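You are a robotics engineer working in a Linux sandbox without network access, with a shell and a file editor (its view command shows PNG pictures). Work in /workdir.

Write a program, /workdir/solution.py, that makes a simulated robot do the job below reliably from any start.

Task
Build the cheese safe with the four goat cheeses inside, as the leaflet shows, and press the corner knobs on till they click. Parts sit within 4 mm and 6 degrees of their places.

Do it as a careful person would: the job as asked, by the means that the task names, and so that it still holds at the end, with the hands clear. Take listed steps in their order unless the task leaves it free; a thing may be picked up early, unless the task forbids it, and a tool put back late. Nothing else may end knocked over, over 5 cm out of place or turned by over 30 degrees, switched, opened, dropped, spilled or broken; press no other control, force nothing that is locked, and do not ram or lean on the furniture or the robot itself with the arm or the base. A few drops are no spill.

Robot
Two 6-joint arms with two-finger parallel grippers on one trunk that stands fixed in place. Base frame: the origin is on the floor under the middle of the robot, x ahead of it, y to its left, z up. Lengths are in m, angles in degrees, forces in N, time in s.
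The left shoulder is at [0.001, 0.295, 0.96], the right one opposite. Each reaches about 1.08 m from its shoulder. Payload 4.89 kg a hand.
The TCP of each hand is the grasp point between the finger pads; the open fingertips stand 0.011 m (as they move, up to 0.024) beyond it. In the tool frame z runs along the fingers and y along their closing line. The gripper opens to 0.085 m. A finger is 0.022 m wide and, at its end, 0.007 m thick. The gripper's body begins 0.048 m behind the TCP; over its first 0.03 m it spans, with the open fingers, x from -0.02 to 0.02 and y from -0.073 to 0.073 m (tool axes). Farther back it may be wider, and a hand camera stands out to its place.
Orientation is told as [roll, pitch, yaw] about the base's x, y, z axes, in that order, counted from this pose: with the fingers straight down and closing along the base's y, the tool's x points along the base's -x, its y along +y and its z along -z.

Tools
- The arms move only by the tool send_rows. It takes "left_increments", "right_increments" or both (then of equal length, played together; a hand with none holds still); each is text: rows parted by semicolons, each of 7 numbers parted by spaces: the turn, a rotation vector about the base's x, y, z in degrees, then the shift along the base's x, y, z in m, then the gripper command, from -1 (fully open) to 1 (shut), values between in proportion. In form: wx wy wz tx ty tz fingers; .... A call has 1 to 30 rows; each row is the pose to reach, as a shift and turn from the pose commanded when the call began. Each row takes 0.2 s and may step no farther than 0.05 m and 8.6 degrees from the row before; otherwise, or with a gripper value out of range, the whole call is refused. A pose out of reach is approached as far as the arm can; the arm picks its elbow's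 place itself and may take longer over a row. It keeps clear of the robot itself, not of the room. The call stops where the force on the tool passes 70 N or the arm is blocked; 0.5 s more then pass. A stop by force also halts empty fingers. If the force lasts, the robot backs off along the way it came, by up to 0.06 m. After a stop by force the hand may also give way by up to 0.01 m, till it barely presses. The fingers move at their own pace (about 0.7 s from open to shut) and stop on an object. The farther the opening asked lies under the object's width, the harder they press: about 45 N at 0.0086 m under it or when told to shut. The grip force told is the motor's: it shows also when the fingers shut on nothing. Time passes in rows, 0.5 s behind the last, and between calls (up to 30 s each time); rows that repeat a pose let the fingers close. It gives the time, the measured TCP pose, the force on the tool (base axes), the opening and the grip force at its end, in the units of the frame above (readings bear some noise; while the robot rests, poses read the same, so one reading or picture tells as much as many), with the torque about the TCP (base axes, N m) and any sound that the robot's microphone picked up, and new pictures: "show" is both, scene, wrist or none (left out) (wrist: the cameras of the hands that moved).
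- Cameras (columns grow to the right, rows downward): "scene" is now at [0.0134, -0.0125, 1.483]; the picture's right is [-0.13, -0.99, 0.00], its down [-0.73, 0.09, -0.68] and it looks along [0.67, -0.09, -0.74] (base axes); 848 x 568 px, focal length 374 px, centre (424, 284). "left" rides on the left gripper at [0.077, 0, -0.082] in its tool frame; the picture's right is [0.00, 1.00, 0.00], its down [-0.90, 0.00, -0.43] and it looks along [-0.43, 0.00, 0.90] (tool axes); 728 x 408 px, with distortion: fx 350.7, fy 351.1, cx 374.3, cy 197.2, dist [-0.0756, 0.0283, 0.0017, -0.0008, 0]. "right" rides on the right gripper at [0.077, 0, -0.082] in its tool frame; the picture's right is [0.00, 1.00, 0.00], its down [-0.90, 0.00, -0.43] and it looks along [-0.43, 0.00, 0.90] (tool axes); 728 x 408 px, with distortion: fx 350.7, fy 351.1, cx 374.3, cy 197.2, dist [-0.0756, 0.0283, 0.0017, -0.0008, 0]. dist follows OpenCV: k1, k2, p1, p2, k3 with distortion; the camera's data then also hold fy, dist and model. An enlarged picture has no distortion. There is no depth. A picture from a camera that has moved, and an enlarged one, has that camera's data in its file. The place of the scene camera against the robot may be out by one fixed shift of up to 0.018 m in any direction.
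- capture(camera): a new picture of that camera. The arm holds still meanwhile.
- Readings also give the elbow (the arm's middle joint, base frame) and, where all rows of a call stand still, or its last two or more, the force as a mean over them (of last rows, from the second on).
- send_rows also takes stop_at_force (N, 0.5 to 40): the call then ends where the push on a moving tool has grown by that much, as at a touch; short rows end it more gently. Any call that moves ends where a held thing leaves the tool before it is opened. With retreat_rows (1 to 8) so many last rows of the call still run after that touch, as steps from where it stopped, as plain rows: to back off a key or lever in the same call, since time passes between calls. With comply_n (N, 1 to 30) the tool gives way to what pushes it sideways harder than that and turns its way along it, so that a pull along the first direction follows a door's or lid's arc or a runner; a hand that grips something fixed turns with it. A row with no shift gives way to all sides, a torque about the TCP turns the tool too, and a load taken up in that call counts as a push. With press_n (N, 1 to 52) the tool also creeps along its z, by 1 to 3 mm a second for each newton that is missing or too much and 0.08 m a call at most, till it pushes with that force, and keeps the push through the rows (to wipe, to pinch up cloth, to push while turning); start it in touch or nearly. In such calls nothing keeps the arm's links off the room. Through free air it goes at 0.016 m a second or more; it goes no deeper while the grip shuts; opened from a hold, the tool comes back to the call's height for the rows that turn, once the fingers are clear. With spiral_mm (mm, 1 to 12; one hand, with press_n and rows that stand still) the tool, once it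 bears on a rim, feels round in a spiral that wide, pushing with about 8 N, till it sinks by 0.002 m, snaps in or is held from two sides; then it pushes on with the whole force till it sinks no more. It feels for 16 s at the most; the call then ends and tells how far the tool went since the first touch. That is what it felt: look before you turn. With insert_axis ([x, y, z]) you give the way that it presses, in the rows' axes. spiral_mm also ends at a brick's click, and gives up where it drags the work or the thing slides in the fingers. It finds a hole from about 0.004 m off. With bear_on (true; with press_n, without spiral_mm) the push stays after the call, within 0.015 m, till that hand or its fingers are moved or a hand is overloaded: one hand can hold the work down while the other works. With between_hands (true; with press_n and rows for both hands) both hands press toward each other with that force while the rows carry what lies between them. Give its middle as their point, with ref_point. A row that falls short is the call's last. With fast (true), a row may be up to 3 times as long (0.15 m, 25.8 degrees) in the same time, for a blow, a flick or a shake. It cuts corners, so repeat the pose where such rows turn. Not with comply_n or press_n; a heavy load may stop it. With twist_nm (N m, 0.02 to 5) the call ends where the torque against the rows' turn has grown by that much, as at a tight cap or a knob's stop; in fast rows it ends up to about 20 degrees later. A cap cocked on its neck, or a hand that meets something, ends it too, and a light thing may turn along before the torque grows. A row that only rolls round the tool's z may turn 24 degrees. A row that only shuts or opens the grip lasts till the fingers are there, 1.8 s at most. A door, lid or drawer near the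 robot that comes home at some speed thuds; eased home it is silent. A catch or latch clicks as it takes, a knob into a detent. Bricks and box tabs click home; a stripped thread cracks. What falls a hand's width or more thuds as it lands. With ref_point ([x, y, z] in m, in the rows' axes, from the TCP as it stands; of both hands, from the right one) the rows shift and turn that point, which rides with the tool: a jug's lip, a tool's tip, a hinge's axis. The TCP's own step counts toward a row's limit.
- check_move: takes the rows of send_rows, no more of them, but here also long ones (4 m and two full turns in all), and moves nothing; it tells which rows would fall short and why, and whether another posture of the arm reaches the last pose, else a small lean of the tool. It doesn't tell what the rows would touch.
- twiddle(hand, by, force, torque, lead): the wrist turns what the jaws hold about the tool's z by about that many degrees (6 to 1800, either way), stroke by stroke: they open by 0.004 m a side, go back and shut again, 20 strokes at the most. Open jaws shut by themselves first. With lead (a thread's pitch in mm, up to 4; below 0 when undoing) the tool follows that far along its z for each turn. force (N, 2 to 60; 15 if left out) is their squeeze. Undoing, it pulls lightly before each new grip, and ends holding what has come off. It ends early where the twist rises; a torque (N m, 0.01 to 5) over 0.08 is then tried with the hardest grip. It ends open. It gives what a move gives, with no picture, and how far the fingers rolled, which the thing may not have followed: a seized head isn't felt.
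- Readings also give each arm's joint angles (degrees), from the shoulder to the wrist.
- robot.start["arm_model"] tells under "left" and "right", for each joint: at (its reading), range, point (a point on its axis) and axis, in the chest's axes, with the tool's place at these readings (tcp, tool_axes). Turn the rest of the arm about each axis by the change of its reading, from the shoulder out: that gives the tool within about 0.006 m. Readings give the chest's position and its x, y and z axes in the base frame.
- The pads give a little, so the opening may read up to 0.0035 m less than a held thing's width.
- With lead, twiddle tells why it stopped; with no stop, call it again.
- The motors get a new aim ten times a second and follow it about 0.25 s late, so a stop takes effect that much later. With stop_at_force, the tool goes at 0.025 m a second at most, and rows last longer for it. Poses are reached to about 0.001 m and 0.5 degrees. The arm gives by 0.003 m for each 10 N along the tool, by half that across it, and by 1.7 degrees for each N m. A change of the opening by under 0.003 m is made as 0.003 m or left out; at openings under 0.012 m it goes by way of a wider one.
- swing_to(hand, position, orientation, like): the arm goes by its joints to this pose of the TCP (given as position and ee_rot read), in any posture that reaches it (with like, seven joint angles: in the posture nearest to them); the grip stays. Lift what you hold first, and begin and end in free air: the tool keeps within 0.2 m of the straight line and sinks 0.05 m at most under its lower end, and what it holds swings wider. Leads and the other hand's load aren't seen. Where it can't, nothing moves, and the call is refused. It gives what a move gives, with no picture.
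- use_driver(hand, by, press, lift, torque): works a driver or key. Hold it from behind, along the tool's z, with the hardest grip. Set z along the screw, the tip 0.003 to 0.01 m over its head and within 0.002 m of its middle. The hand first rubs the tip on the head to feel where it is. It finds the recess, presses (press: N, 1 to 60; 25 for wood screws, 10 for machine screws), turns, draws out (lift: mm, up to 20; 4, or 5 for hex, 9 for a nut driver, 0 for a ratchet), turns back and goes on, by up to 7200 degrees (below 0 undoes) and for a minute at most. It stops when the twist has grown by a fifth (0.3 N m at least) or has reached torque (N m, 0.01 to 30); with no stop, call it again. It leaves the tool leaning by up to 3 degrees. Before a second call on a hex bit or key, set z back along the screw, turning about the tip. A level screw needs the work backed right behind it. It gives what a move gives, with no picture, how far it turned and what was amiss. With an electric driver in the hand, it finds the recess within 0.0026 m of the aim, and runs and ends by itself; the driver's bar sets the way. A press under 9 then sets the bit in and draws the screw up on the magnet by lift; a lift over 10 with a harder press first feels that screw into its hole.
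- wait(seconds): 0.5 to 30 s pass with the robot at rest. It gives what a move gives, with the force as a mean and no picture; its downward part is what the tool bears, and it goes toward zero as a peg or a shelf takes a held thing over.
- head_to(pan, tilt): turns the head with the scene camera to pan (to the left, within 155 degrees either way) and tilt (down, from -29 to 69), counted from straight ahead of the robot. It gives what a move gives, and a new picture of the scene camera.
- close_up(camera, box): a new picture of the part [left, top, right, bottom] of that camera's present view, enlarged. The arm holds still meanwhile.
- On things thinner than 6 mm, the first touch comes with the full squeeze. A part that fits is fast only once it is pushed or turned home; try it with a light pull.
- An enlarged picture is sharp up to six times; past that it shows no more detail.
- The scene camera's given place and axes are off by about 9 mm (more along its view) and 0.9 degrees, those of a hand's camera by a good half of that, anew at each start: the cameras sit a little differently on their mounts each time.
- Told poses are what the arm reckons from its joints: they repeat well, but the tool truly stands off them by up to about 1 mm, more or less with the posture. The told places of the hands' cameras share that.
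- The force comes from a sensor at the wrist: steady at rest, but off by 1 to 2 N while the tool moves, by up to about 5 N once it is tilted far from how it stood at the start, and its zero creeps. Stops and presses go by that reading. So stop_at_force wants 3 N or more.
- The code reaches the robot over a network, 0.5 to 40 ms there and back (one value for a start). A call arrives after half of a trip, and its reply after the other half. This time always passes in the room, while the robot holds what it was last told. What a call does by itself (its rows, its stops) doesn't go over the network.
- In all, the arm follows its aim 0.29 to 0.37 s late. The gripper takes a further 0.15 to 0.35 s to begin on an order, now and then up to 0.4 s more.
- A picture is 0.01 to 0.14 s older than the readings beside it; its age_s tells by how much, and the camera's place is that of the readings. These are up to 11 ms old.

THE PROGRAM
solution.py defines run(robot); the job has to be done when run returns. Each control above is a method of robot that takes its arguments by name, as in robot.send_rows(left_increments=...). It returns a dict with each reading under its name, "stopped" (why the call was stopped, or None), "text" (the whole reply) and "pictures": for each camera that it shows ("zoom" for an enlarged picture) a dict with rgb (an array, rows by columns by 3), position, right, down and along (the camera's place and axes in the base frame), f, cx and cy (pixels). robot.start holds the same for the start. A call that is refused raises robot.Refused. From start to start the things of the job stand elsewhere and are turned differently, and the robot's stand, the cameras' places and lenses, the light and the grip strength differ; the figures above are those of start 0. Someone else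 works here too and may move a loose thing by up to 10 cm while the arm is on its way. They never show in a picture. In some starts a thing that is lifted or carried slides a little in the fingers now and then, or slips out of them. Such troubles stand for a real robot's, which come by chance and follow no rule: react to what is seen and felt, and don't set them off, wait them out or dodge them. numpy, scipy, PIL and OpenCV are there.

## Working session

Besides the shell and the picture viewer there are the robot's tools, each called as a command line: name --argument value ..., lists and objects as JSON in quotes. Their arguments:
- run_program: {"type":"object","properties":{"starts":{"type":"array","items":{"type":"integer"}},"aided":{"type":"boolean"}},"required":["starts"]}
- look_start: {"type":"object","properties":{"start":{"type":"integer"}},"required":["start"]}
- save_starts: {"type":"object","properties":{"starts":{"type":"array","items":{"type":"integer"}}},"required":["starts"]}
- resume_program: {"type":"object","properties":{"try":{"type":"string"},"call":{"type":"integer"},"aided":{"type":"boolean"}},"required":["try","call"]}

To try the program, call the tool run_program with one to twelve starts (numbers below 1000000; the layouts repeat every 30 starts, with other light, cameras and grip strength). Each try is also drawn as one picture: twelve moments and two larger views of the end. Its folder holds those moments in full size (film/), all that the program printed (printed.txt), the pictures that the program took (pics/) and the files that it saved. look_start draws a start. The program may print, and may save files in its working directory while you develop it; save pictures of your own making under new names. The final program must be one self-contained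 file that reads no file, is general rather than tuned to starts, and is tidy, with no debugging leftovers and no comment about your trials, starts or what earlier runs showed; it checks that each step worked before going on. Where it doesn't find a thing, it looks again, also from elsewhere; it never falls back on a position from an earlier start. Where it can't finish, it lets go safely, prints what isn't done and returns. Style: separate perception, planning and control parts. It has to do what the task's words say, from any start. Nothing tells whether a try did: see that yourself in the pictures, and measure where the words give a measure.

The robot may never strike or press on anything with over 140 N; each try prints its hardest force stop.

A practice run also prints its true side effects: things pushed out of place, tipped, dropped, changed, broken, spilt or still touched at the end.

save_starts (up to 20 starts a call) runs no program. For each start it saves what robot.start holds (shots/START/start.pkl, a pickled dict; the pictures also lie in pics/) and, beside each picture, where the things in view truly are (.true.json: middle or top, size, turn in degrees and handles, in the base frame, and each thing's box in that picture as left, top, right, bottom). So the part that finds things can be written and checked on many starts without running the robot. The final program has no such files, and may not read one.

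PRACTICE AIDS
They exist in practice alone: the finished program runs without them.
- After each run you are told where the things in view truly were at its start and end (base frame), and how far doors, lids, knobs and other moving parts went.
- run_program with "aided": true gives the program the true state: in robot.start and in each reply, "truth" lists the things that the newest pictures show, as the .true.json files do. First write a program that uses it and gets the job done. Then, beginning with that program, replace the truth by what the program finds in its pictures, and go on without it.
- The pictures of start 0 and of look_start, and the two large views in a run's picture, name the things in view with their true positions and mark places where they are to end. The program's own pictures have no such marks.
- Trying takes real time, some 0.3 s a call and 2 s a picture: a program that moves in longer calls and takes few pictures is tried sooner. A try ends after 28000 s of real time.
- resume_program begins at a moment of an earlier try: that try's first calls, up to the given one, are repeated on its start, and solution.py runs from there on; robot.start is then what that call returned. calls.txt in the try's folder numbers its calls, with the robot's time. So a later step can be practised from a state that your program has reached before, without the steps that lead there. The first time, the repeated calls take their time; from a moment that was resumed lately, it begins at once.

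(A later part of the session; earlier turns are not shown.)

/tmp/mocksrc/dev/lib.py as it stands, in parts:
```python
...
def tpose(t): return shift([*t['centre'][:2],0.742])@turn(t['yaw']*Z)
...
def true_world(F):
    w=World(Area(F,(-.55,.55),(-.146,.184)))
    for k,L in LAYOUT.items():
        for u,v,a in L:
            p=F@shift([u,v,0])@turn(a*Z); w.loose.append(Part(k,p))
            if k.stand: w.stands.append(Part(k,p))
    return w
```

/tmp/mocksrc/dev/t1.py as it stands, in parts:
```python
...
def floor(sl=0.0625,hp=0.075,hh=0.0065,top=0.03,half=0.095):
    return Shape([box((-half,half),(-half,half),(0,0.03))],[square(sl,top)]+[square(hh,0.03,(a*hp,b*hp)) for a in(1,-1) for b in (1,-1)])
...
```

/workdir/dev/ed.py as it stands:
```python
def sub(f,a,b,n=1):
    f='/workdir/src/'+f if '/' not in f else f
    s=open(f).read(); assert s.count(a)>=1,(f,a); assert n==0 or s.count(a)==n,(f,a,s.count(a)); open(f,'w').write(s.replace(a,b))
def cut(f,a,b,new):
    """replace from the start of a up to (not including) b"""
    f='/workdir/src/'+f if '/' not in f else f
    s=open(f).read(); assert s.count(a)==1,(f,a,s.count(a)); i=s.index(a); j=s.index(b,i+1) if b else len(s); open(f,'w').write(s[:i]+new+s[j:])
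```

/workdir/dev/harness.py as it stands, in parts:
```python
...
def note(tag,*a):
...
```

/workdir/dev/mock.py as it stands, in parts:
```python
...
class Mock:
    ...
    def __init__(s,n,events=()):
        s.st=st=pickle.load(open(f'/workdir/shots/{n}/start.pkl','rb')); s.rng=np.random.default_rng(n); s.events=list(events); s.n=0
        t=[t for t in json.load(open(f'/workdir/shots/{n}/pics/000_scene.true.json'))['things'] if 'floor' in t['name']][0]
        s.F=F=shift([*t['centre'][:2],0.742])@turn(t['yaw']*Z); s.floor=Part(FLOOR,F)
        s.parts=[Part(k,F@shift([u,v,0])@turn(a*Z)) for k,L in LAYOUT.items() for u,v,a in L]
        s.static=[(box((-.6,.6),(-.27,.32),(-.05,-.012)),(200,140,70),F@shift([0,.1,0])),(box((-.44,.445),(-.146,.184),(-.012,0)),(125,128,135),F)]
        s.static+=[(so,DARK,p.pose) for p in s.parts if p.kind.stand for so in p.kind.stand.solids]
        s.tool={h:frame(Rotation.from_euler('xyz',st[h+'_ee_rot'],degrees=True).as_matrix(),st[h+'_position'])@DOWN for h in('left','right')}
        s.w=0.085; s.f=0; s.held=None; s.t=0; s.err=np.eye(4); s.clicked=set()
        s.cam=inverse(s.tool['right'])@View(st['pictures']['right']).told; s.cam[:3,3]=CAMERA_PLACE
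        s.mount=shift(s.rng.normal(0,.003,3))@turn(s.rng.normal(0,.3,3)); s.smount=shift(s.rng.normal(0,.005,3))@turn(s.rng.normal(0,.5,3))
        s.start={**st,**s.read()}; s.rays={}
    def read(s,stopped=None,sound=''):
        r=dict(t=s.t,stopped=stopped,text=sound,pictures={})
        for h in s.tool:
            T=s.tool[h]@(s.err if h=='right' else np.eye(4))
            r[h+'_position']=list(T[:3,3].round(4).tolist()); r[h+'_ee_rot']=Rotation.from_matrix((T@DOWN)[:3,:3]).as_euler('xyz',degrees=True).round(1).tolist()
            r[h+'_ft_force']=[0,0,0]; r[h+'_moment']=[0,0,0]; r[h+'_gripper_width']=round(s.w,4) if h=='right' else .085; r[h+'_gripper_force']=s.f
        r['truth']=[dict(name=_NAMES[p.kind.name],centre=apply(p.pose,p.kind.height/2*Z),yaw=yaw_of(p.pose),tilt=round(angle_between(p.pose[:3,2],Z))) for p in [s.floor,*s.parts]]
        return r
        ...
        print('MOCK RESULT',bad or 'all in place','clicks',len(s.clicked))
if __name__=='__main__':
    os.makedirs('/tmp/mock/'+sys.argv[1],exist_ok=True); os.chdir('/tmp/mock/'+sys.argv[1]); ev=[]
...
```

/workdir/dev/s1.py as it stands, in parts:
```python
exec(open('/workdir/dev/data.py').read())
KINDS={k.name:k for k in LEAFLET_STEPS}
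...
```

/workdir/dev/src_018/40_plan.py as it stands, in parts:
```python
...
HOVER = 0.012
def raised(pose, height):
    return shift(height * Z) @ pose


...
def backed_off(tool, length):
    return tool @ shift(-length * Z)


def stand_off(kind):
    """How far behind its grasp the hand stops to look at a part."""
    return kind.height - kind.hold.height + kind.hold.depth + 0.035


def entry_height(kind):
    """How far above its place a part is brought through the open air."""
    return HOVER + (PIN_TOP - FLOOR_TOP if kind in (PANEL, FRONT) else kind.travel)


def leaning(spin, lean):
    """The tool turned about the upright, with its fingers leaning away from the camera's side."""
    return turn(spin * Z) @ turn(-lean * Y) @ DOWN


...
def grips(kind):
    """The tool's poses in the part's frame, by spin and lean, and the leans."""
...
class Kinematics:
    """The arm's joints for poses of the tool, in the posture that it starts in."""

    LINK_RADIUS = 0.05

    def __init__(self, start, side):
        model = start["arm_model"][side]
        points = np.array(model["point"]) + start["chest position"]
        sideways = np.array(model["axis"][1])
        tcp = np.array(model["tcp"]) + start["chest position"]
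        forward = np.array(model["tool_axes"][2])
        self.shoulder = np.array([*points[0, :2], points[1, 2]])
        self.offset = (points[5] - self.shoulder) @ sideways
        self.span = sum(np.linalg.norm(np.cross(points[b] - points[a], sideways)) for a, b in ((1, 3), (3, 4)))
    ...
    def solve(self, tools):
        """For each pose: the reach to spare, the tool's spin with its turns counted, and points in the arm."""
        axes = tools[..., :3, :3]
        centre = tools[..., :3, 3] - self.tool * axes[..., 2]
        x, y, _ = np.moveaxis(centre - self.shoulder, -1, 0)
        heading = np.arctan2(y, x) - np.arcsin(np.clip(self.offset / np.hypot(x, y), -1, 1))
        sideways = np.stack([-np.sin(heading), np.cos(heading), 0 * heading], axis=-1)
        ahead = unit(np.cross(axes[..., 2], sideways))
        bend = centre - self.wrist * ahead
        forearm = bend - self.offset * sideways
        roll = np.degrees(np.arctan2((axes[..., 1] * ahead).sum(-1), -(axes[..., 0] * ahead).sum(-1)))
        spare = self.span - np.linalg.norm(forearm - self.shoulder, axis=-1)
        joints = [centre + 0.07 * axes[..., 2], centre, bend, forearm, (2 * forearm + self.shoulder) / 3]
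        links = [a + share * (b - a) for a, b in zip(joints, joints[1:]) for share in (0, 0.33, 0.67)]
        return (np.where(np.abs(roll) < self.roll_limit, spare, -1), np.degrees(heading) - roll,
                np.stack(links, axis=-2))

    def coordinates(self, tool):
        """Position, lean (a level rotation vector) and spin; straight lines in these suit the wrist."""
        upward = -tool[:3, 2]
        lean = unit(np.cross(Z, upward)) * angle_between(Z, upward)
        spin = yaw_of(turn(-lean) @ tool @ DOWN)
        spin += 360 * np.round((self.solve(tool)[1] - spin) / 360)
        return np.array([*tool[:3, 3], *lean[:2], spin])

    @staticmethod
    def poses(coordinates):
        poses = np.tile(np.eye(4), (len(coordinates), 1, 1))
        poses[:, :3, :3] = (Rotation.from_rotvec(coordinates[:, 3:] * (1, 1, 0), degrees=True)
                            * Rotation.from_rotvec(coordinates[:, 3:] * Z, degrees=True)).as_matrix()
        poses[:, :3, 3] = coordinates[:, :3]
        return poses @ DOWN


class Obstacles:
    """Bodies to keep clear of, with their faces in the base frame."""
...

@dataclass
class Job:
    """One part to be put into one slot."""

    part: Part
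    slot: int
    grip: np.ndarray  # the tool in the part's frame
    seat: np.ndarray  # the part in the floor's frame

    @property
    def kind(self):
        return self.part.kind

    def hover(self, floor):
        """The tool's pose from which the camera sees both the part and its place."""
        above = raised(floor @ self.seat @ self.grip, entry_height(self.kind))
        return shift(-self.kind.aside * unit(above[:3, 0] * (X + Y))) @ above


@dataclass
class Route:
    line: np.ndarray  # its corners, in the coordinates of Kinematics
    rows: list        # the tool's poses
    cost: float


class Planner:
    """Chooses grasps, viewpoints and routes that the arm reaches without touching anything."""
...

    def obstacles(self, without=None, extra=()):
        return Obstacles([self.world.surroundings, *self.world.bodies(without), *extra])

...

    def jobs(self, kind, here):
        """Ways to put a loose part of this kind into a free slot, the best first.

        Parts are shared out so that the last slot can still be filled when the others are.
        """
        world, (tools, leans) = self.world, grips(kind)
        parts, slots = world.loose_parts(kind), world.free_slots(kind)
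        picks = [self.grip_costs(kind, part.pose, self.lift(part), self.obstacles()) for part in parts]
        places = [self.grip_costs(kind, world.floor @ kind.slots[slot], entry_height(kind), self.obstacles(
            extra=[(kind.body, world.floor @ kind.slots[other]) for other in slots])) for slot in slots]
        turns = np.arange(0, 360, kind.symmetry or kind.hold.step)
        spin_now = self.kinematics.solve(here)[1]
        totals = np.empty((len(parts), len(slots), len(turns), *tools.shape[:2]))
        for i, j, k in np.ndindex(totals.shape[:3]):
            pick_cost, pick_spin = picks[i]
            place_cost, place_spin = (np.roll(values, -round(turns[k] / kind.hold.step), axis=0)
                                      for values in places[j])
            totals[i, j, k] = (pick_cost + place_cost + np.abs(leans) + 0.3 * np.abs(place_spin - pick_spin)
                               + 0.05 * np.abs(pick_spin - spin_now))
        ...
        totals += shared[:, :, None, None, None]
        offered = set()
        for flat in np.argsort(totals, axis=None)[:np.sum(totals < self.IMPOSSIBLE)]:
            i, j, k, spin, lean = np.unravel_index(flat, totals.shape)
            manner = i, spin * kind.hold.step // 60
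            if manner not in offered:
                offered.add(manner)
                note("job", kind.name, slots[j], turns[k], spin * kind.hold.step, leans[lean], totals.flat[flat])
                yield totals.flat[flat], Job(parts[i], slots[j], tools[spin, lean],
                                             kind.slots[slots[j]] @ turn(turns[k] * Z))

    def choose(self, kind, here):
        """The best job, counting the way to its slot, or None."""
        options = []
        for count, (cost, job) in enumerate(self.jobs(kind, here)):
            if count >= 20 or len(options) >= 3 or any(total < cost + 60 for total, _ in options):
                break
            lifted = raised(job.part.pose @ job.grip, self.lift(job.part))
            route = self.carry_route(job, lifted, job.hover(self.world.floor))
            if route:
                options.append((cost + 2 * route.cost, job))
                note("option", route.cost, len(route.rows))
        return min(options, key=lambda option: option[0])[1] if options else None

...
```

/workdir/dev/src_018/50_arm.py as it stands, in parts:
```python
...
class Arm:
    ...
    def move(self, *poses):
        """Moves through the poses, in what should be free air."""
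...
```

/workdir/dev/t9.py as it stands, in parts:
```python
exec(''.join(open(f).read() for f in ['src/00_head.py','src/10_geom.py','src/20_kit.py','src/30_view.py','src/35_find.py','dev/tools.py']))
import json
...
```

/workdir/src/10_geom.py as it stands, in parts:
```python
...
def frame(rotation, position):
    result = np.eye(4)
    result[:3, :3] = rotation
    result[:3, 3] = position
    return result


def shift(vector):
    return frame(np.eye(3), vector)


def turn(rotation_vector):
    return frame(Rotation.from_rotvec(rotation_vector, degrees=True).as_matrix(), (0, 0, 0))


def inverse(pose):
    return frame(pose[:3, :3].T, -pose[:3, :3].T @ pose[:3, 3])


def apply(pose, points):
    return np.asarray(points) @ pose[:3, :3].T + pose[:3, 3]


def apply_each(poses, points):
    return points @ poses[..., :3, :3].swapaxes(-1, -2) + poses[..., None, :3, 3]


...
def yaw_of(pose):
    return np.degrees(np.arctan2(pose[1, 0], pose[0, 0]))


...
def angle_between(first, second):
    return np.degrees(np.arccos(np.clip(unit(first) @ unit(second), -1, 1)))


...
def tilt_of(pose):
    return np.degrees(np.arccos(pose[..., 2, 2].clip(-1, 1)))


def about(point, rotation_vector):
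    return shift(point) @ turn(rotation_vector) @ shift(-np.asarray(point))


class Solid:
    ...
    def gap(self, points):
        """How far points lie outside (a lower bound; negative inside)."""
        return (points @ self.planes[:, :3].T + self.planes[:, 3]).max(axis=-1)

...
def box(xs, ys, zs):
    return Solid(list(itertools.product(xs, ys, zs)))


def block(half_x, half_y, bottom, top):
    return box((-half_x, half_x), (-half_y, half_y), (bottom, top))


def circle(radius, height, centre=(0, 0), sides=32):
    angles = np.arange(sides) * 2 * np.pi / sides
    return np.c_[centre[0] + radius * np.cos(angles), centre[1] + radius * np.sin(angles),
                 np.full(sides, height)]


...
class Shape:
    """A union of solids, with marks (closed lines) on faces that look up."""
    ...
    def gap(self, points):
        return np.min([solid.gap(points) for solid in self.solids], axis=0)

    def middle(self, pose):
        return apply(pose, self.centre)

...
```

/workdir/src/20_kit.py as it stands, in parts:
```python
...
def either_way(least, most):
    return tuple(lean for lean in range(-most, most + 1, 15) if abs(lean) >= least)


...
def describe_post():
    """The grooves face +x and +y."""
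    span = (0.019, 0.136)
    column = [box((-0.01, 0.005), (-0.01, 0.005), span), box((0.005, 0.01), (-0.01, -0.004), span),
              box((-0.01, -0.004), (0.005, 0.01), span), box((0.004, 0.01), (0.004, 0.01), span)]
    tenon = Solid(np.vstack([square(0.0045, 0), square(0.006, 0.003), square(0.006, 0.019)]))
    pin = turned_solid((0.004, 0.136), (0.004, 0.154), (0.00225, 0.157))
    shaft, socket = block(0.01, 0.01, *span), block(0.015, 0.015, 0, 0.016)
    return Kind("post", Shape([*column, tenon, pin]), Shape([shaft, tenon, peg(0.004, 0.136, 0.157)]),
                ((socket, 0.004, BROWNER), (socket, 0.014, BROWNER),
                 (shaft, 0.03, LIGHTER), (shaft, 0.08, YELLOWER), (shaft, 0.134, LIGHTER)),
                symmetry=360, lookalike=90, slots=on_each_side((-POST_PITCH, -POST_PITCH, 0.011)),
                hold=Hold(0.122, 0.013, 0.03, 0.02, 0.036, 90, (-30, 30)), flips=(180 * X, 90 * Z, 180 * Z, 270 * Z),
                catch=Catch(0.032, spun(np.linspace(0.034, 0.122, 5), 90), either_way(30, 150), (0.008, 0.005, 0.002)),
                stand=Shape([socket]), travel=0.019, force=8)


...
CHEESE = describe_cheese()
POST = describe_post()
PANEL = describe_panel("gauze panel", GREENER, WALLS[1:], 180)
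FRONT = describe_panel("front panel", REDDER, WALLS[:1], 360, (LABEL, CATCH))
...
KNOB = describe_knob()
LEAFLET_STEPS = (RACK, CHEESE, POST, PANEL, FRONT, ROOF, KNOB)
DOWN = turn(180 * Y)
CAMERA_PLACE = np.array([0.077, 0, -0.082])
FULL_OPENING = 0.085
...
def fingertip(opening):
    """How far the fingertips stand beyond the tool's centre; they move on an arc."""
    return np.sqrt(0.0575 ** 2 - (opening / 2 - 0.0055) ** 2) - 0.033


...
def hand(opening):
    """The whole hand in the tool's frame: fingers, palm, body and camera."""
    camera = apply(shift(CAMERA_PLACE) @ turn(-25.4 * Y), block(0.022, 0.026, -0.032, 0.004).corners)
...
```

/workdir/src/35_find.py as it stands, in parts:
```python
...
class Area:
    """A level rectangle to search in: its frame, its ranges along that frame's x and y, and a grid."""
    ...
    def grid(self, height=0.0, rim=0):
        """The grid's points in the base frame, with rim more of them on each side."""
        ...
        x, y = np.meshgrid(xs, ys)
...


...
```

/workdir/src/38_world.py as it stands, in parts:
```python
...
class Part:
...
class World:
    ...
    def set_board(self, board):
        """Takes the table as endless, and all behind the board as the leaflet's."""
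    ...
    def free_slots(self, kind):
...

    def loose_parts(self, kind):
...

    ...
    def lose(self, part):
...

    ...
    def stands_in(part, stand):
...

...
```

```bash
cd /workdir; cat > /tmp/e3.py <<'EOF'
exec(open('/workdir/dev/ed.py').read())
P='40_plan.py'
sub(P,'''def entry_height(kind):''','''def approach(kind, grip, skew=0):
    """The tool's poses on its way to a grip: where it looks at the part, comes round it, and closes on it."""
    slant = about(fingertip(kind.hold.width) * Z, skew * X) if skew else np.eye(4)
    entry = backed_off(grip, 0.016) @ slant
    return backed_off(entry, stand_off(kind) - 0.016), entry, grip @ slant


def lean_of(tool):
    return tilt_of(tool @ DOWN)


def entry_height(kind):''')
sub(P,'''    LINK_RADIUS = 0.05
''','''    LINK_RADIUS = 0.05
    LINK = Shape([block(LINK_RADIUS, LINK_RADIUS, -LINK_RADIUS, LINK_RADIUS)])
''')
sub(P,'''        return (np.where(np.abs(roll) < self.roll_limit, spare, -1), np.degrees(heading) - roll,
                np.stack(links, axis=-2))
''','''        wrist_free = (np.abs(roll) < self.roll_limit) & (np.abs((axes[..., 2] * sideways).sum(-1)) < 0.92)
        return np.where(wrist_free, spare, -1), np.degrees(heading) - roll, np.stack(links, axis=-2)

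    def bodies(self, tool, opening):
        """The hand and the arm, for the other arm to keep clear of."""
        return [(hand(opening), tool), *((self.LINK, shift(link)) for link in self.solve(tool)[2][1:])]
''')
cut(P,'@dataclass\nclass Job','    def hover(','''@dataclass
class Job:
    """One part to be put into one slot or, where it has none, to be set upright."""

    part: Part
    grip: np.ndarray  # the tool in the part's frame
    slot: int = None
    seat: np.ndarray = None  # the part in the floor's frame
    skew: float = 0

    @property
    def kind(self):
        return self.part.kind

    @property
    def opening(self):
        return self.kind.catch.opening if self.slot is None else self.kind.hold.opening

    def approach(self):
        return approach(self.kind, self.part.pose @ self.grip, self.skew)

    def skin(self):
        """Points on the shut hand and the part in it, in the tool's frame."""
        return np.vstack([hand(self.kind.hold.width).skin, apply(inverse(self.grip), self.kind.body.skin)])

''')
cut(P,'    def obstacles(self, without=None, extra=()):','    def jobs(self','''    def obstacles(self, held=None, extra=()):
        """What stands in the way of the empty hand, or of the hand with that part."""
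        world = self.world
        others = [(stand.kind.stand, stand.pose) for stand in world.stands] if held else world.helper
        return Obstacles([world.ground, world.leaflet, *world.bodies(held), *others, *extra])

    def lift(self, part, pose):
        """How far the part has to be raised from a pose to get clear of all around it."""
        rises = np.arange(0, 0.2, 0.002)
        points = apply(pose, part.kind.body.skin) + (rises[:, None, None] - 0.004) * Z
        return rises[np.argmax(self.obstacles(part).gaps(points, 0.01).min(axis=1) > 0.0075)]

    def clearance(self, tools, skin, obstacles, far=0.025):
        """The least gap of the skin (points in the tool's frame) and the arm; -1 where out of reach."""
        spare, _, links = self.kinematics.solve(tools)
        reached = spare > self.SPARE_REACH
        radius = self.kinematics.LINK_RADIUS
        gaps = np.full(spare.shape, -1.0)
        gaps[reached] = np.minimum(obstacles.gaps(apply_each(tools[reached], skin), far).min(axis=-1),
                                   obstacles.gaps(links[reached], far + radius).min(axis=-1) - radius)
        return gaps

    def strain(self, stages, most_lean=65):
        """How bad it is for the arm to reach each tool's pose, in all of its stages."""
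        spare = np.min([self.kinematics.solve(stage)[0] for stage in stages], axis=0)
        possible = (spare > self.SPARE_REACH) & (lean_of(stages[0]) < most_lean)
        return np.where(possible, 1500 * np.maximum(0.03 - spare, 0), self.IMPOSSIBLE)

    def add_crowding(self, costs, tools, skin, obstacles, wanted, least=0.002):
        """Raises the costs of those poses that leave less room than is wanted."""
        possible = costs < self.IMPOSSIBLE
        gaps = self.clearance(tools[possible], skin, obstacles, wanted)
        costs[possible] += np.where(gaps >= least, 2000 * (wanted - gaps), self.IMPOSSIBLE)

    def grip_costs(self, kind, pose, rise, obstacles):
        """How bad each grip is for a part that stands at the pose and is lifted or lowered by rise."""
        tools = pose @ grips(kind)[0]
        stages = [tools, *(backed_off(tools, length) for length in (0.008, 0.025, stand_off(kind))),
                  raised(tools, rise)]
        costs = self.strain(stages)
        for stage, wanted in zip(stages, (0.002, 0.008, 0.008, 0.016)):
            self.add_crowding(costs, stage, hand(kind.hold.opening).skin, obstacles, wanted)
        return costs, self.kinematics.solve(tools)[1]

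''')
cut(P,'    def jobs(self','        turns = np.arange(0, 360','''    def jobs(self, parts, here):
        """Ways to put one of these parts, all of one kind, into a free slot, the best first.

        Parts are shared out so that the last slot can still be filled when the others are.
        """
        world, kind = self.world, parts[0].kind
        (tools, leans), slots = grips(kind), world.free_slots(kind)
        picks = [self.grip_costs(kind, part.pose, self.lift(part, part.pose), self.obstacles()) for part in parts]
        filled = self.obstacles(parts[0], [(kind.body, world.floor @ kind.slots[slot]) for slot in slots])
        places = [self.grip_costs(kind, world.floor @ kind.slots[slot], entry_height(kind), filled) for slot in slots]
''')
sub(P,'''Job(parts[i], slots[j], tools[spin, lean],
                                             kind''','''Job(parts[i], tools[spin, lean], slots[j],
                                             kind''')
cut(P,'    def choose(self','    @staticmethod\n    def detours','''    def choose(self, parts, here):
        """The best job for one of these parts, counting the way to its slot, or None."""
        options = []
        for count, (cost, job) in enumerate(self.jobs(parts, here) if parts else ()):
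            if count >= 20 or len(options) >= 3 or any(total < cost + 60 for total, _ in options):
                break
            lifted = raised(job.part.pose @ job.grip, self.lift(job.part, job.part.pose))
            route = self.carry_route(job, lifted, job.hover(self.world.floor))
            if route:
                options.append((cost + 2 * route.cost, job))
                note("option", route.cost, len(route.rows))
        return min(options, key=lambda option: option[0])[1] if options else None

    def carry_route(self, job, start, goal, extra=()):
        return self.route(start, goal, job.skin(), self.obstacles(job.part, extra), inverse(job.grip)[:3, 3])

    def knob_press(self, slot):
        """The pose in which the shut fingers stand on the knob in this slot, or None."""
        seat = self.world.floor @ KNOB.slots[slot]
        tools = backed_off(raised(seat @ grips(KNOB)[0], 0), 0)
        tools[..., :3, 3] = apply(seat, KNOB.height * Z) - fingertip(0.0) * tools[..., :3, 2]
        costs = self.strain([tools, raised(tools, 2 * HOVER)]) + lean_of(tools)
        return tools[np.unravel_index(costs.argmin(), costs.shape)] if costs.min() < self.IMPOSSIBLE else None

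    def viewpoint(self, target, heading, lean, obstacles, height):
        """A pose over the target with the camera on it, at about that heading, lean and height; or None."""
        swings, tilts, heights = np.array(list(itertools.product(
            np.arange(-180, 180, 15), np.arange(-20, 41, 10), height - np.array((0, 0.03, 0.06))))).T
        tools = np.array([leaning(heading + swing, tilt) for swing, tilt in zip(swings, tilts)])
        cameras, sights = tools[:, :3, :3] @ CAMERA_PLACE, tools[:, :3, :3] @ turn(-17 * Y)[:3, 2]
        tools[:, :3, 3] = target - cameras + sights * ((heights + cameras[:, 2]) / sights[:, 2])[:, None]
        gaps = self.clearance(tools, hand(FULL_OPENING).skin, obstacles)
        usable = (gaps > 0.02) & (self.kinematics.solve(tools)[0] > 0.015)
        costs = 0.3 * np.abs(swings) + np.abs(tilts - lean) - 300 * heights + self.IMPOSSIBLE * ~usable
        return tools[np.argmin(costs)] if usable.any() else None

''')
sub(P,'tools = backed_off(raised(seat @ grips(KNOB)[0], 0), 0)','tools = seat @ grips(KNOB)[0]')
open('/workdir/src/42_rescue.py','w').write('''

def gaps_to(shape, pose, tools, opening):
    """How near the hand comes to a body in each of the tool's poses."""
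    return Obstacles([(shape, pose)]).gaps(apply_each(tools, hand(opening).skin), 0.02).min(axis=-1)


@functools.lru_cache(maxsize=None)
def catches(kind):
    """The grips for a fallen part, their skews, their approaches, and how unsafe each is."""
    catch, options = kind.catch, []
    for place, lean, depth, skew in itertools.product(catch.places, catch.leans, catch.depths, catch.skews):
        grip = backed_off(place @ leaning(0, lean), fingertip(kind.hold.width) - depth)
        lever = np.linalg.norm(place[:3, 3] - kind.shape.centre)
        awkward = 0 if kind.stand else 2 * max(abs(lean) - 60, 0)
        options.append((grip, skew, approach(kind, grip, skew),
                        6000 * (catch.depths[0] - depth) + abs(skew) + 300 * lever + awkward))
    columns = [np.array(column) for column in zip(*options)]
    fitting = gaps_to(kind.body, np.eye(4), columns[2], catch.opening).min(axis=1) > 0
    return [column[fitting] for column in columns]


def wide_opening(kind):
    return kind.hold.width + 0.035


@functools.lru_cache(maxsize=None)
def side_grips(kind):
    """The grips, level or from a little above, with which the other hand leaves the top of a part free."""
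    tools = np.array([backed_off(place @ leaning(0, lean), fingertip(kind.hold.width) - kind.catch.depths[0])
                      for place in kind.catch.places for lean in kind.catch.leans])
    usual, leans = grips(kind)
    room = [gaps_to(hand(kind.hold.opening), grip, tools, kind.hold.width) for grip in usual[:, leans == 0][:, 0]]
    return tools[(np.abs(lean_of(tools) - 75) < 16) & (np.median(room, axis=0) > 0.012)]


@functools.lru_cache(maxsize=None)
def attitudes():
    """The tool spun and leant in all ways, up to nearly level."""
    leans = [0 * X, *(lean * axis for lean in (20, 40, 60, 80) for axis in circle(1, 0, sides=12))]
    return np.array([turn(lean) @ leaning(spin, 0) for lean in leans for spin in range(0, 360, 20)])


class Rescue(Planner):
    """Plans how a fallen part gets upright again.

    A squat part is put down on the board the right way up. A tall one is given to the other hand, which holds it
    upright to be taken anew. A panel that lies flat is first dragged out over the edge of the board.
    """

    DRAG_OPENING = 0.06

    def __init__(self, kinematics, helper_kinematics, world):
        super().__init__(kinematics, world)
        self.helper = Planner(helper_kinematics, world)

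    def catch(self, part, pose):
        """The best job that takes a part as it lies at the pose and lets it be set upright, or None."""
        kind, world = part.kind, self.world
        tools, skews, ways, unsafety = catches(kind)
        looks, entries, closings = np.moveaxis(pose @ ways, 1, 0)
        costs = unsafety + 0.5 * lean_of(closings) + self.strain([closings, looks, raised(closings, 0.08)], 61)
        ground, bodies = Obstacles([world.ground]), Obstacles([world.leaflet, *world.bodies(part)])
        skin = hand(kind.catch.opening).skin
        for stage, points in ((closings, skin), (closings, hand(kind.hold.width).skin), (entries, skin)):
            self.add_crowding(costs, stage, points, ground, 0.002, least=0.0003)
        for stage, wanted in ((closings, 0.008), (entries, 0.008), (looks, 0.014)):
            self.add_crowding(costs, stage, skin, bodies, wanted, least=0.001)
        note("catches", kind.name, int(np.sum(costs < self.IMPOSSIBLE)), costs.min())
        for index in np.argsort(costs)[:min(np.sum(costs < self.IMPOSSIBLE), 30)]:
            job = Job(part, tools[index], skew=skews[index])
            if (self.meeting(job) if kind.stand else self.rest(job)) is not None:
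                note("catch", job, costs[index], closings[index])
                return job
        return None

    def rest(self, job):
        """The pose in which the part in hand is best put down, or None."""
        part, kind, world = job.part, job.kind, self.world
        if not part.views:
            return part.pose
        if kind.stand:
            poses = np.array([stand.pose @ turn(angle * Z) for stand in world.stands for angle in
                              range(0, 360, kind.lookalike) if stand.kind is kind and not any(
                                  world.stands_in(other, stand) for other in world.loose if other is not part)])
            costs = np.zeros(len(poses))
        else:
            poses, costs = self.clear_places(job)
        if not len(poses):
            return None
        tools = poses @ job.grip
        costs += self.strain([tools, backed_off(tools, stand_off(kind)), raised(tools, 0.03)], 61)
        costs += 0.2 * lean_of(tools) + 0.05 * np.abs(self.kinematics.solve(tools)[1])
        costs[np.argsort(costs)[400:]] = self.IMPOSSIBLE
        bodies = Obstacles([world.leaflet, *world.bodies(part)])
        for stage in (tools, backed_off(tools, stand_off(kind))):
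            self.add_crowding(costs, stage, hand(job.opening).skin, bodies, 0.02, least=0.005)
        return poses[costs.argmin()] if costs.min() < self.IMPOSSIBLE else None

    def clear_places(self, job):
        """Poses on bare spots of the board from which the part in hand comes to stand if let go, and their costs."""
        kind, board = job.kind, self.world.board
        spots = replace(board, pitch=0.03).grid().reshape(-1, 3)
        inside = -box(board.xs, board.ys, (-1, 1)).gap(apply(inverse(board.pose), spots))
        room = np.minimum(Obstacles(self.world.bodies(job.part)).gaps(spots + 0.005 * Z, 0.2), inside) - kind.half_width
        costs = 100 * np.linalg.norm(spots - job.part.middle, axis=1) - 1500 * np.minimum(room, 0.06)
        best = [index for index in np.argsort(costs)[:16] if room[index] > 0.005]
        options = []
        for tilt in (0, 10, -10, 20, -20, 30, -30):
            pose = turn(tilt * job.grip[:3, 1])
            part_low = apply(pose, kind.body.corners)[:, 2].min()
            hand_low = apply(pose @ job.grip, hand(kind.hold.width).corners)[:, 2].min()
            fall = max(part_low - hand_low, 0)
            options += [(shift(spots[index] + (fall - part_low) * Z) @ turn(spin * Z) @ pose,
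                         costs[index] + 3 * abs(tilt) + 4000 * fall)
                        for index in best for spin in range(0, 360, 20) if fall < 0.008]
        return np.array([pose for pose, _ in options]), np.array([cost for _, cost in options])

    def meeting_place(self):
        """A point high over that end of the board which is on the other arm's side."""
        board = self.world.board
        return apply(board.pose, (board.xs[0] + 0.14, np.mean(board.ys), 0.25))

    def meeting(self, job):
        """The part's pose and the other hand's grip for handing over the part in hand, or None."""
        kind, takes = job.kind, side_grips(job.kind)
        room = [*(gaps_to(hand(kind.hold.width), job.grip, backed_off(takes, length), wide_opening(kind))
                  for length in (0, 0.03, 0.06)),
                gaps_to(hand(job.opening), backed_off(job.grip, 0.03), takes, kind.hold.width)]
        room = np.min(room, axis=0)
        takes, room = takes[room > 0.006], room[room > 0.006]
        if not len(takes):
            return None
        poses = attitudes() @ inverse(job.grip)
        poses[:, :3, 3] = self.meeting_place() - poses[:, :3, :3] @ kind.shape.centre
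        givers, takers = poses @ job.grip, poses[:, None] @ takes
        costs = self.ease(self, givers)[:, None] + self.ease(self.helper, takers) + 3000 * (0.02 - room)
        costs += 0.5 * np.abs(lean_of(takers) - 70) + 0.3 * lean_of(givers)[:, None]
        obstacles = self.obstacles(job.part)
        for flat in np.argsort(costs, axis=None)[:min(np.sum(costs < self.IMPOSSIBLE), 60)]:
            i, j = np.unravel_index(flat, costs.shape)
            arm = self.obstacles(job.part, self.kinematics.bodies(givers[i], kind.hold.width)[1:])
            coming = np.array([takers[i, j], backed_off(takers[i, j], 0.07)])
            if (self.helper.clearance(coming, hand(wide_opening(kind)).skin, arm).min() > 0.015
                    and self.clearance(givers[i:i + 1], job.skin(), obstacles).min() > 0.015):
                note("meeting", costs[i, j], room[j], lean_of(givers[i]), lean_of(takers[i, j]), takes[j][:3, 3])
                return poses[i], takes[j]
        return None

    @staticmethod
    def ease(planner, tools):
        """How bad each pose is for an arm that is to move about there."""
        spins = planner.kinematics.solve(tools)[1]
        return planner.strain([tools, backed_off(tools, 0.07)], 101) + 0.1 * np.abs(spins)

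    def showing(self, job, here):
        """The poses, nearest first, in which the other hand holds its part upright at the meeting place."""
        tools = np.array([shift(self.meeting_place() - job.kind.shape.centre) @ turn(yaw * Z) @ job.grip
                          for yaw in range(0, 360, 15)])
        costs = self.ease(self.helper, tools) + [angle_between(tool[:3, 2], here[:3, 2]) for tool in tools]
        self.helper.add_crowding(costs, tools, job.skin(), self.obstacles(job.part), 0.025, least=0.01)
        return tools[np.argsort(costs)[:np.sum(costs < self.IMPOSSIBLE)]]

    def drag(self, part):
        """The tool's poses that drag a flat panel by its gauze to where it can be caught, and its pose there; or None."""
        kind, world = part.kind, self.world
        if not kind.gauze or abs(part.pose[2, 1]) < 0.99 or not 0 < part.middle[2] - world.board.pose[2, 3] < 0.012:
            return None
        bodies = Obstacles([world.leaflet, *world.bodies(part)])
        rim = kind.body.skin[np.abs(kind.body.skin[:, 1]) > 0.003]
        rim = apply(part.pose, rim[kind.gauze.gap(rim * (X + Z)) > 0.005])
        needed = min(bodies.gaps(rim, 0.006).min() - 0.001, 0.005)
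        on_top = backed_off(shift(part.middle + 0.002 * Z) @ attitudes()[:18], fingertip(self.DRAG_OPENING))
        goals = self.overhangs(part)
        generator, tried = np.random.default_rng(0), 0
        for bend in (0, 0.03, 0.03, 0.06, 0.06, 0.06):
            for goal in goals[:]:
                via = goal * generator.uniform(0.2, 0.8, 3) + generator.normal(0, bend, 3) if bend else goal / 2
                line = np.array([0 * goal, via, goal])
                moves = np.array([shift(step * (X + Y)) @ about(part.middle, step[2] * Z) for step in
                                  np.vstack([np.linspace(*line[:2], 9), np.linspace(*line[1:], 9)[1:]])])
                gaps = bodies.gaps(apply_each(moves, rim), 0.006).min(axis=1)
                if gaps.min() < needed or gaps[4:].min() < 0.004:
                    continue
                tools = moves[:, None] @ on_top
                room = self.clearance(tools, hand(self.DRAG_OPENING).skin, bodies).min(axis=0)
                if room.max() < 0.005:
                    continue
                if self.catch(part, moves[-1] @ part.pose):
                    best = np.argmax(room - 1e-5 * np.abs(self.kinematics.solve(tools[0])[1]))
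                    return tools[::8, best], moves[-1] @ part.pose
                goals = [other for other in goals if other is not goal]
                tried += 1
                if tried > 12:
                    return None
        return None

    def overhangs(self, part):
        """The moves (x, y, turn), shortest first, after which a flat panel stands out over an edge of the board."""
        board, moves = self.world.board, []
        askew = yaw_of(inverse(board.pose) @ part.pose)
        for angle in (-askew + np.arange(0, 360, 90) + 180) % 360 - 180:
            corners = apply(inverse(board.pose) @ about(part.middle, angle * Z) @ part.pose, part.kind.body.corners)
            low, high = (np.array([board.xs, board.ys]).T - (corners.min(axis=0)[:2], corners.max(axis=0)[:2]))
            xs, ys = (np.linspace(a, b, int((b - a) / 0.025) + 2) for a, b in zip(low, high))
            shifts = [*((x, low[1] - 0.025) for x in xs), *((x, y) for x in (low[0] - 0.025, high[0] + 0.025) for y in ys)]
            moves += [np.array([*board.pose[:2, :2] @ offset, angle]) for offset in shifts if abs(angle) < 135]
        return sorted(moves, key=lambda move: np.hypot(*move[:2]) + 0.001 * abs(move[2]))
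''')
EOF
python /tmp/e3.py; cat > dev/p2.py <<'EOF'
"""Offline test of the rescue planning on made-up fallen parts."""
exec(open('/workdir/dev/data.py').read())
def setup(n,upto):
    st=pickle.load(open(f'/workdir/shots/{n}/start.pkl','rb'))
    t=[t for t in json.load(open(f'/workdir/shots/{n}/pics/000_scene.true.json'))['things'] if 'floor' in t['name']][0]
    F=tpose(t); w=true_world(F); w.set_board(Area(F,(-.44,.44),(-.144,.184)))
    for k in LEAFLET_STEPS[:LEAFLET_STEPS.index(upto)]:
        w.loose=[p for p in w.loose if p.kind is not k]; w.built+=[(k,s) for s in range(len(k.slots))]
    return w,Rescue(Kinematics(st,'right'),Kinematics(st,'left'),w)
def lying(kind,rng):
    if kind is POST: R=turn(90*Y)@turn(90*rng.integers(4)*Z)
    elif kind in(PANEL,FRONT): R=turn(rng.choice((-90,90) if kind is PANEL else (-90,85))*X)
    elif kind in(KNOB,CHEESE): R=turn(90*Y)
    else: R=np.eye(4)
    R=turn(rng.uniform(0,360)*Z)@R; R[:3,3]=-R[:3,:3]@kind.shape.centre*(1,1,0); R[2,3]=-apply(R,kind.body.corners)[:,2].min(); return R
if __name__=='__main__':
  rng=np.random.default_rng(int(sys.argv[2])); kind={k.name[:4]:k for k in LEAFLET_STEPS}[sys.argv[1]]
  for it in range(int(sys.argv[3])):
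    n=rng.integers(30); w,pl=setup(n,kind); ps=w.loose_parts(kind); p=ps[rng.integers(len(ps))]; w.lose(p)
    for _ in range(1000):
        c=p.pose[:3,3]+rng.uniform(.2,1)*(w.floor[:3,3]-p.pose[:3,3])+rng.normal(0,.07,3)*(1,1,0); pose=shift(c)@lying(kind,rng); uv=apply(inverse(w.floor),c)
        if Obstacles(w.bodies()).gaps(apply(pose,kind.body.skin),.01).min()>0.0005 and -.13<uv[1]<.15 and abs(uv[0])<.42: break
    part=Part(kind,pose,(1,)); w.loose.append(part); NOTES.clear(); t=time.time(); here=shift(c+.3*Z)@DOWN
    job=pl.choose([part],here); how='usual'
    if job is None: job=pl.catch(part,pose); how='catch'
    if job is None:
        d=pl.drag(part); how='drag' if d else 'NONE'
        if d: how+=' %s'%apply(inverse(w.floor),kind.shape.middle(d[1]))[:2]; part.pose=d[1]; job=pl.catch(part,d[1])
    s=''
    if job is not None and how!='usual':
        T=job.approach()[2]; lifted=raised(T,pl.lift(part,T@inverse(job.grip))); s='lean %.0f skew %.0f grip tilt %.0f lift %.3f'%(lean_of(T),job.skew,lean_of(job.grip),lifted[2,3]-T[2,3])
        if kind.stand:
            mp,take=pl.meeting(job); r=pl.carry_route(job,lifted,mp@job.grip); s+=' route %s meet %s'%(r and len(r.rows),np.round(NOTES[-1][1:5],3))
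            right=pl.kinematics.bodies(mp@job.grip,kind.hold.width); part.pose=mp
            r=pl.helper.route(shift((.35,.55,1.2))@DOWN,backed_off(mp@take,.07),hand(wide_opening(kind)).skin,pl.obstacles(extra=right)); s+=' left %s'%(r and len(r.rows))
            lj=Job(part,take); sh=pl.showing(lj,mp@take); r=len(sh) and pl.helper.carry_route(lj,mp@take,sh[0]); s+=' show %d %s'%(len(sh),r and len(r.rows))
            if len(sh):
                part.pose=sh[0]@inverse(take); w.helper=pl.helper.kinematics.bodies(sh[0],kind.hold.width); s+=' retake %s'%(pl.choose([part],here) is not None)
                s+=' view %s'%[pl.viewpoint(part.middle,yaw_of(w.floor)+h,15,pl.obstacles(),.2) is not None for h in(10,110)]
        else:
            rest=pl.rest(job); r=pl.carry_route(job,lifted,raised(rest@job.grip,pl.lift(part,rest))); s+=' rest %s tilt %.0f lean %.0f route %s'%(apply(inverse(w.floor),rest[:3,3]),tilt_of(rest),lean_of(rest@job.grip),r and len(r.rows))
    print(n,uv[:2].round(3),how,s,'t %.1f'%(time.time()-t),flush=True)
EOF
export OMP_NUM_THREADS=1 OPENBLAS_NUM_THREADS=1; (python dev/p2.py post 0 14 > /tmp/a.txt 2>&1 &  python dev/p2.py knob 0 14 > /tmp/b.txt 2>&1; wait); cat /tmp/a.txt /tmp/b.txt
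```

```text
25 [0.077 0.13 ] catch lean 15 skew 0 grip tilt 75 lift 0.012 route 15 meet [14.177  0.02  20.    70.317] left 14 show 0 0 t 1.8
9 [0.089 0.129] catch lean 15 skew 0 grip tilt 75 lift 0.012 route 14 meet [14.181  0.02  20.    70.317] left 14 show 0 0 t 1.1
17 [ 0.171 -0.047] catch lean 0 skew 0 grip tilt 90 lift 0.148 route 13 meet [16.572  0.02  20.    71.942] left 14 show 3 29 retake True view [True, True] t 1.4
25 [ 0.149 -0.109] catch lean 0 skew 0 grip tilt 90 lift 0.012 route 15 meet [64.851  0.01  80.    76.89 ] left 14 show 9 5 retake True view [True, True] t 1.5
1 [0.155 0.135] NONE  t 0.1
15 [0.112 0.146] catch lean 15 skew 0 grip tilt 105 lift 0.012 route 11 meet [45.111  0.011 20.    70.317] left 14 show 4 13 retake True view [True, True] t 1.6
7 [ 0.135 -0.1  ] catch lean 15 skew 0 grip tilt 75 lift 0.012 route 16 meet [46.942  0.011 20.    70.317] left 16 show 0 0 t 1.1
8 [0.151 0.102] NONE  t 0.1
23 [ 0.218 -0.1  ] catch lean 0 skew 0 grip tilt 90 lift 0.024 route 21 meet [64.979  0.01  80.    76.89 ] left 14 show 9 5 retake True view [True, True] t 2.2
14 [0.053 0.147] catch lean 15 skew 0 grip tilt 75 lift 0.052 route 16 meet [14.03   0.02  20.    70.317] left 14 show 0 0 t 0.4
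6 [ 0.161 -0.089] catch lean 0 skew 0 grip tilt 90 lift 0.036 route 13 meet [58.69   0.01  80.    71.801] left 14 show 9 4 retake True view [True, True] t 1.2
13 [-0.05 -0.13] catch lean 0 skew 0 grip tilt 90 lift 0.042 route 16 meet [15.533  0.02  20.    70.317] left 14 show 0 0 t 0.4
19 [0.12  0.137] NONE  t 0.1
5 [ 0.252 -0.105] catch lean 0 skew 0 grip tilt 90 lift 0.022 route 17 meet [15.575  0.02  20.    70.317] left 14 show 0 0 t 1.3
25 [-0.187 -0.09 ] catch lean 30 skew 0 grip tilt 60 lift 0.012 rest [-0.17    0.066   0.0043] tilt 0 lean 60 route 23 t 2.1
13 [-0.119  0.005] NONE  t 0.3
21 [-0.23 -0.08] catch lean 15 skew 0 grip tilt 75 lift 0.012 rest [-0.17    0.066   0.0064] tilt 20 lean 55 route 11 t 0.9
21 [-0.17   0.006] catch lean 30 skew 0 grip tilt 60 lift 0.012 rest [-0.17    0.066   0.0083] tilt 10 lean 50 route 24 t 1.2
19 [-0.152 -0.089] catch lean 30 skew 0 grip tilt 60 lift 0.012 rest [-0.17    0.066   0.0083] tilt 10 lean 50 route 22 t 1.8
12 [-0.186 -0.107] catch lean 30 skew 0 grip tilt 60 lift 0.012 rest [-0.17    0.066   0.0043] tilt 0 lean 60 route 18 t 1.8
26 [-0.113  0.072] NONE  t 0.2
26 [-0.144 -0.015] NONE  t 0.3
1 [-0.157  0.023] NONE  t 0.3
19 [-0.228 -0.073] catch lean 15 skew 0 grip tilt 75 lift 0.012 rest [-0.17    0.066   0.0064] tilt 20 lean 55 route 24 t 1.3
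1 [-0.116 -0.039] NONE  t 0.2
3 [-0.122 -0.044] NONE  t 0.2
23 [-0.141  0.008] catch lean 30 skew 0 grip tilt 60 lift 0.012 rest [-0.17    0.066   0.0043] tilt 0 lean 60 route 19 t 1.1
9 [-0.162 -0.082] catch lean 30 skew 0 grip tilt 60 lift 0.012 rest [-0.17    0.066   0.0043] tilt 0 lean 60 route 19 t 1.3
```

```bash
cd /workdir; cat > /tmp/e4.py <<'EOF'
exec(open('/workdir/dev/ed.py').read())
R='42_rescue.py'
sub(R,'''    return tools[(np.abs(lean_of(tools) - 75) < 16) & (np.median(room, axis=0) > 0.012)]''',
'''    camera_up = tools[:, 2, 0] > 0
    return tools[camera_up & (np.abs(lean_of(tools) - 75) < 16) & (np.median(room, axis=0) > 0.012)]''')
sub(R,'''        costs += 0.5 * np.abs(lean_of(takers) - 70) + 0.3 * lean_of(givers)[:, None]''',
'''        costs += 0.3 * np.abs(lean_of(takers) - 70) + (0.3 * lean_of(givers) + 0.1 * tilt_of(poses))[:, None]''')
cut(R,'    def showing(self','    def drag(self','''    def showing(self, job, here):
        """The poses, nearest first, in which the other hand holds its part about upright at the meeting place."""
        upright = [shift(self.meeting_place() - job.kind.shape.centre) @ turn(yaw * Z) @ job.grip
                   for yaw in range(0, 360, 15)]
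        tools = np.array([tool @ turn(roll * Z) for tool in upright for roll in (0, 14, -14)])
        costs = self.ease(self.helper, tools) + 5 * tilt_of(tools @ inverse(job.grip))
        costs += [angle_between(tool[:3, 2], here[:3, 2]) for tool in tools]
        self.helper.add_crowding(costs, tools, job.skin(), self.obstacles(job.part), 0.025, least=0.01)
        return tools[np.argsort(costs)[:np.sum(costs < self.IMPOSSIBLE)]]

''')
sub('20_kit.py','''either_way(30, 150), (0.008, 0.005, 0.002)),''','''either_way(30, 150), (0.008, 0.005, 0.002),
                            (0, 15, -15)),''')
EOF
python /tmp/e4.py; export OMP_NUM_THREADS=1 OPENBLAS_NUM_THREADS=1; (python dev/p2.py post 0 24 > /tmp/a.txt 2>&1 &  python dev/p2.py gauz 0 14 > /tmp/b.txt 2>&1; wait); cat /tmp/a.txt /tmp/b.txt
```

```text
25 [0.077 0.13 ] catch lean 15 skew 0 grip tilt 75 lift 0.012 route 13 meet [30.149  0.02   0.    90.   ] left 22 show 8 38 retake True view [True, True] t 3.9
9 [0.089 0.129] catch lean 15 skew 0 grip tilt 75 lift 0.012 route 13 meet [30.14  0.02  0.   90.  ] left 22 show 6 39 retake True view [True, True] t 2.1
17 [ 0.171 -0.047] catch lean 0 skew 0 grip tilt 90 lift 0.148 route 15 meet [25.045  0.02  20.    70.079] left 14 show 12 30 retake True view [True, True] t 1.6
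25 [ 0.149 -0.109] catch lean 0 skew 0 grip tilt 90 lift 0.012 route 15 meet [25.616  0.02  40.    56.174] left 15 show 8 20 retake True view [True, True] t 1.5
1 [0.155 0.135] catch lean 15 skew -15 grip tilt 90 lift 0.114 route 11 meet [27.571  0.02   0.    90.   ] left 17 show 6 8 retake True view [True, True] t 0.9
15 [0.112 0.146] catch lean 15 skew 0 grip tilt 105 lift 0.012 route 11 meet [57.858  0.011  0.    90.   ] left 15 show 8 11 retake True view [True, True] t 1.4
7 [ 0.135 -0.1  ] catch lean 15 skew 0 grip tilt 75 lift 0.012 route 15 meet [51.299  0.017 80.    76.89 ] left 16 show 12 39 retake True view [True, True] t 2.1
8 [0.151 0.102] catch lean 15 skew -15 grip tilt 90 lift 0.014 route 13 meet [25.626  0.02  40.    56.174] left 15 show 6 19 retake True view [True, True] t 1.5
23 [ 0.218 -0.1  ] catch lean 0 skew 0 grip tilt 90 lift 0.024 route 16 meet [25.732  0.02  40.    56.174] left 15 show 6 20 retake True view [True, True] t 2.3
14 [0.053 0.147] catch lean 15 skew 0 grip tilt 75 lift 0.052 route 30 meet [30.207  0.02  20.    70.317] left 17 show 6 7 retake True view [True, True] t 1.5
6 [ 0.161 -0.089] catch lean 0 skew 0 grip tilt 90 lift 0.036 route 13 meet [25.545  0.02  40.    56.174] left 14 show 6 19 retake True view [True, True] t 1.2
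13 [-0.05 -0.13] catch lean 0 skew 0 grip tilt 90 lift 0.042 route 10 meet [25.727  0.02  40.    56.174] left 15 show 6 20 retake True view [True, True] t 1.2
19 [0.12  0.137] catch lean 15 skew 15 grip tilt 90 lift 0.040 route 25 meet [30.14   0.02  20.    70.317] left 15 show 8 9 retake True view [True, True] t 1.3
5 [ 0.252 -0.105] catch lean 0 skew 0 grip tilt 90 lift 0.022 route 23 meet [27.609  0.02   0.    90.   ] left 17 show 6 8 retake True view [True, True] t 2.1
6 [ 0.164 -0.103] catch lean 15 skew 0 grip tilt 105 lift 0.036 route 19 meet [90.155  0.006 80.    85.884] left 14 show 6 27 retake True view [True, True] t 2.3
16 [ 0.11  -0.093] catch lean 0 skew 0 grip tilt 90 lift 0.042 route 15 meet [25.836  0.02  40.    56.174] left 15 show 6 20 retake True view [True, True] t 1.3
7 [0.113 0.093] catch lean 15 skew 15 grip tilt 90 lift 0.026 route 21 meet [30.117  0.02  20.    70.317] left 15 show 6 9 retake True view [True, True] t 1.8
19 [ 0.21  -0.099] catch lean 0 skew 0 grip tilt 90 lift 0.012 route 16 meet [25.654  0.02  40.    56.174] left 15 show 8 20 retake True view [True, True] t 2.3
4 [ 0.098 -0.109] catch lean 0 skew 0 grip tilt 90 lift 0.042 route 12 meet [29.94  0.02  0.   90.  ] left 16 show 9 34 retake True view [True, True] t 1.6
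11 [ 0.164 -0.112] catch lean 0 skew 0 grip tilt 90 lift 0.012 route 34 meet [ 95.853   0.02   80.    100.   ] left 21 show 8 36 retake True view [True, True] t 2.9
2 [0.122 0.107] catch lean 15 skew 0 grip tilt 105 lift 0.042 route 15 meet [55.782  0.019 80.    88.423] left 16 show 6 28 retake True view [True, True] t 1.5
4 [ 0.108 -0.063] catch lean 30 skew 0 grip tilt 60 lift 0.042 route 23 meet [30.254  0.02   0.    90.   ] left 24 show 6 42 retake True view [True, True] t 2.8
12 [0.106 0.13 ] catch lean 15 skew 15 grip tilt 90 lift 0.014 route 25 meet [30.154  0.02  20.    70.317] left 15 show 8 9 retake True view [True, True] t 2.0
6 [-0.038  0.129] catch lean 0 skew 0 grip tilt 90 lift 0.012 route 12 meet [30.104  0.02   0.    90.   ] left 21 show 6 36 retake True view [True, True] t 2.0
25 [-0.252  0.099] drag [-0.3957  0.0786] lean 55 skew -35 grip tilt 90 lift 0.082 route 22 meet [40.368  0.02  80.    71.801] left 16 show 27 4 retake True view [True, True] t 2.8
5 [-0.202  0.064] NONE  t 1.1
4 [-0.169  0.031] NONE  t 1.1
4 [-0.216  0.069] NONE  t 1.0
25 [-0.384  0.119] catch lean 55 skew 35 grip tilt 90 lift 0.170 route 29 meet [43.411  0.02   0.    15.   ] left 14 show 11 28 retake True view [True, True] t 1.4
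24 [-0.191  0.045] NONE  t 1.1
5 [-0.2    0.137] NONE  t 1.0
17 [-0.171  0.081] drag [-0.3957  0.0786] lean 55 skew -35 grip tilt 90 lift 0.082 route 22 meet [40.222  0.02  80.    71.801] left 16 show 27 4 retake True view [True, True] t 1.2
22 [-0.211  0.081] NONE  t 1.0
10 [-0.17   0.057] NONE  t 1.0
17 [-0.191  0.073] NONE  t 1.0
11 [-0.209  0.1  ] NONE  t 1.0
17 [-0.184  0.051] NONE  t 1.1
28 [-0.186  0.072] NONE  t 1.1
```

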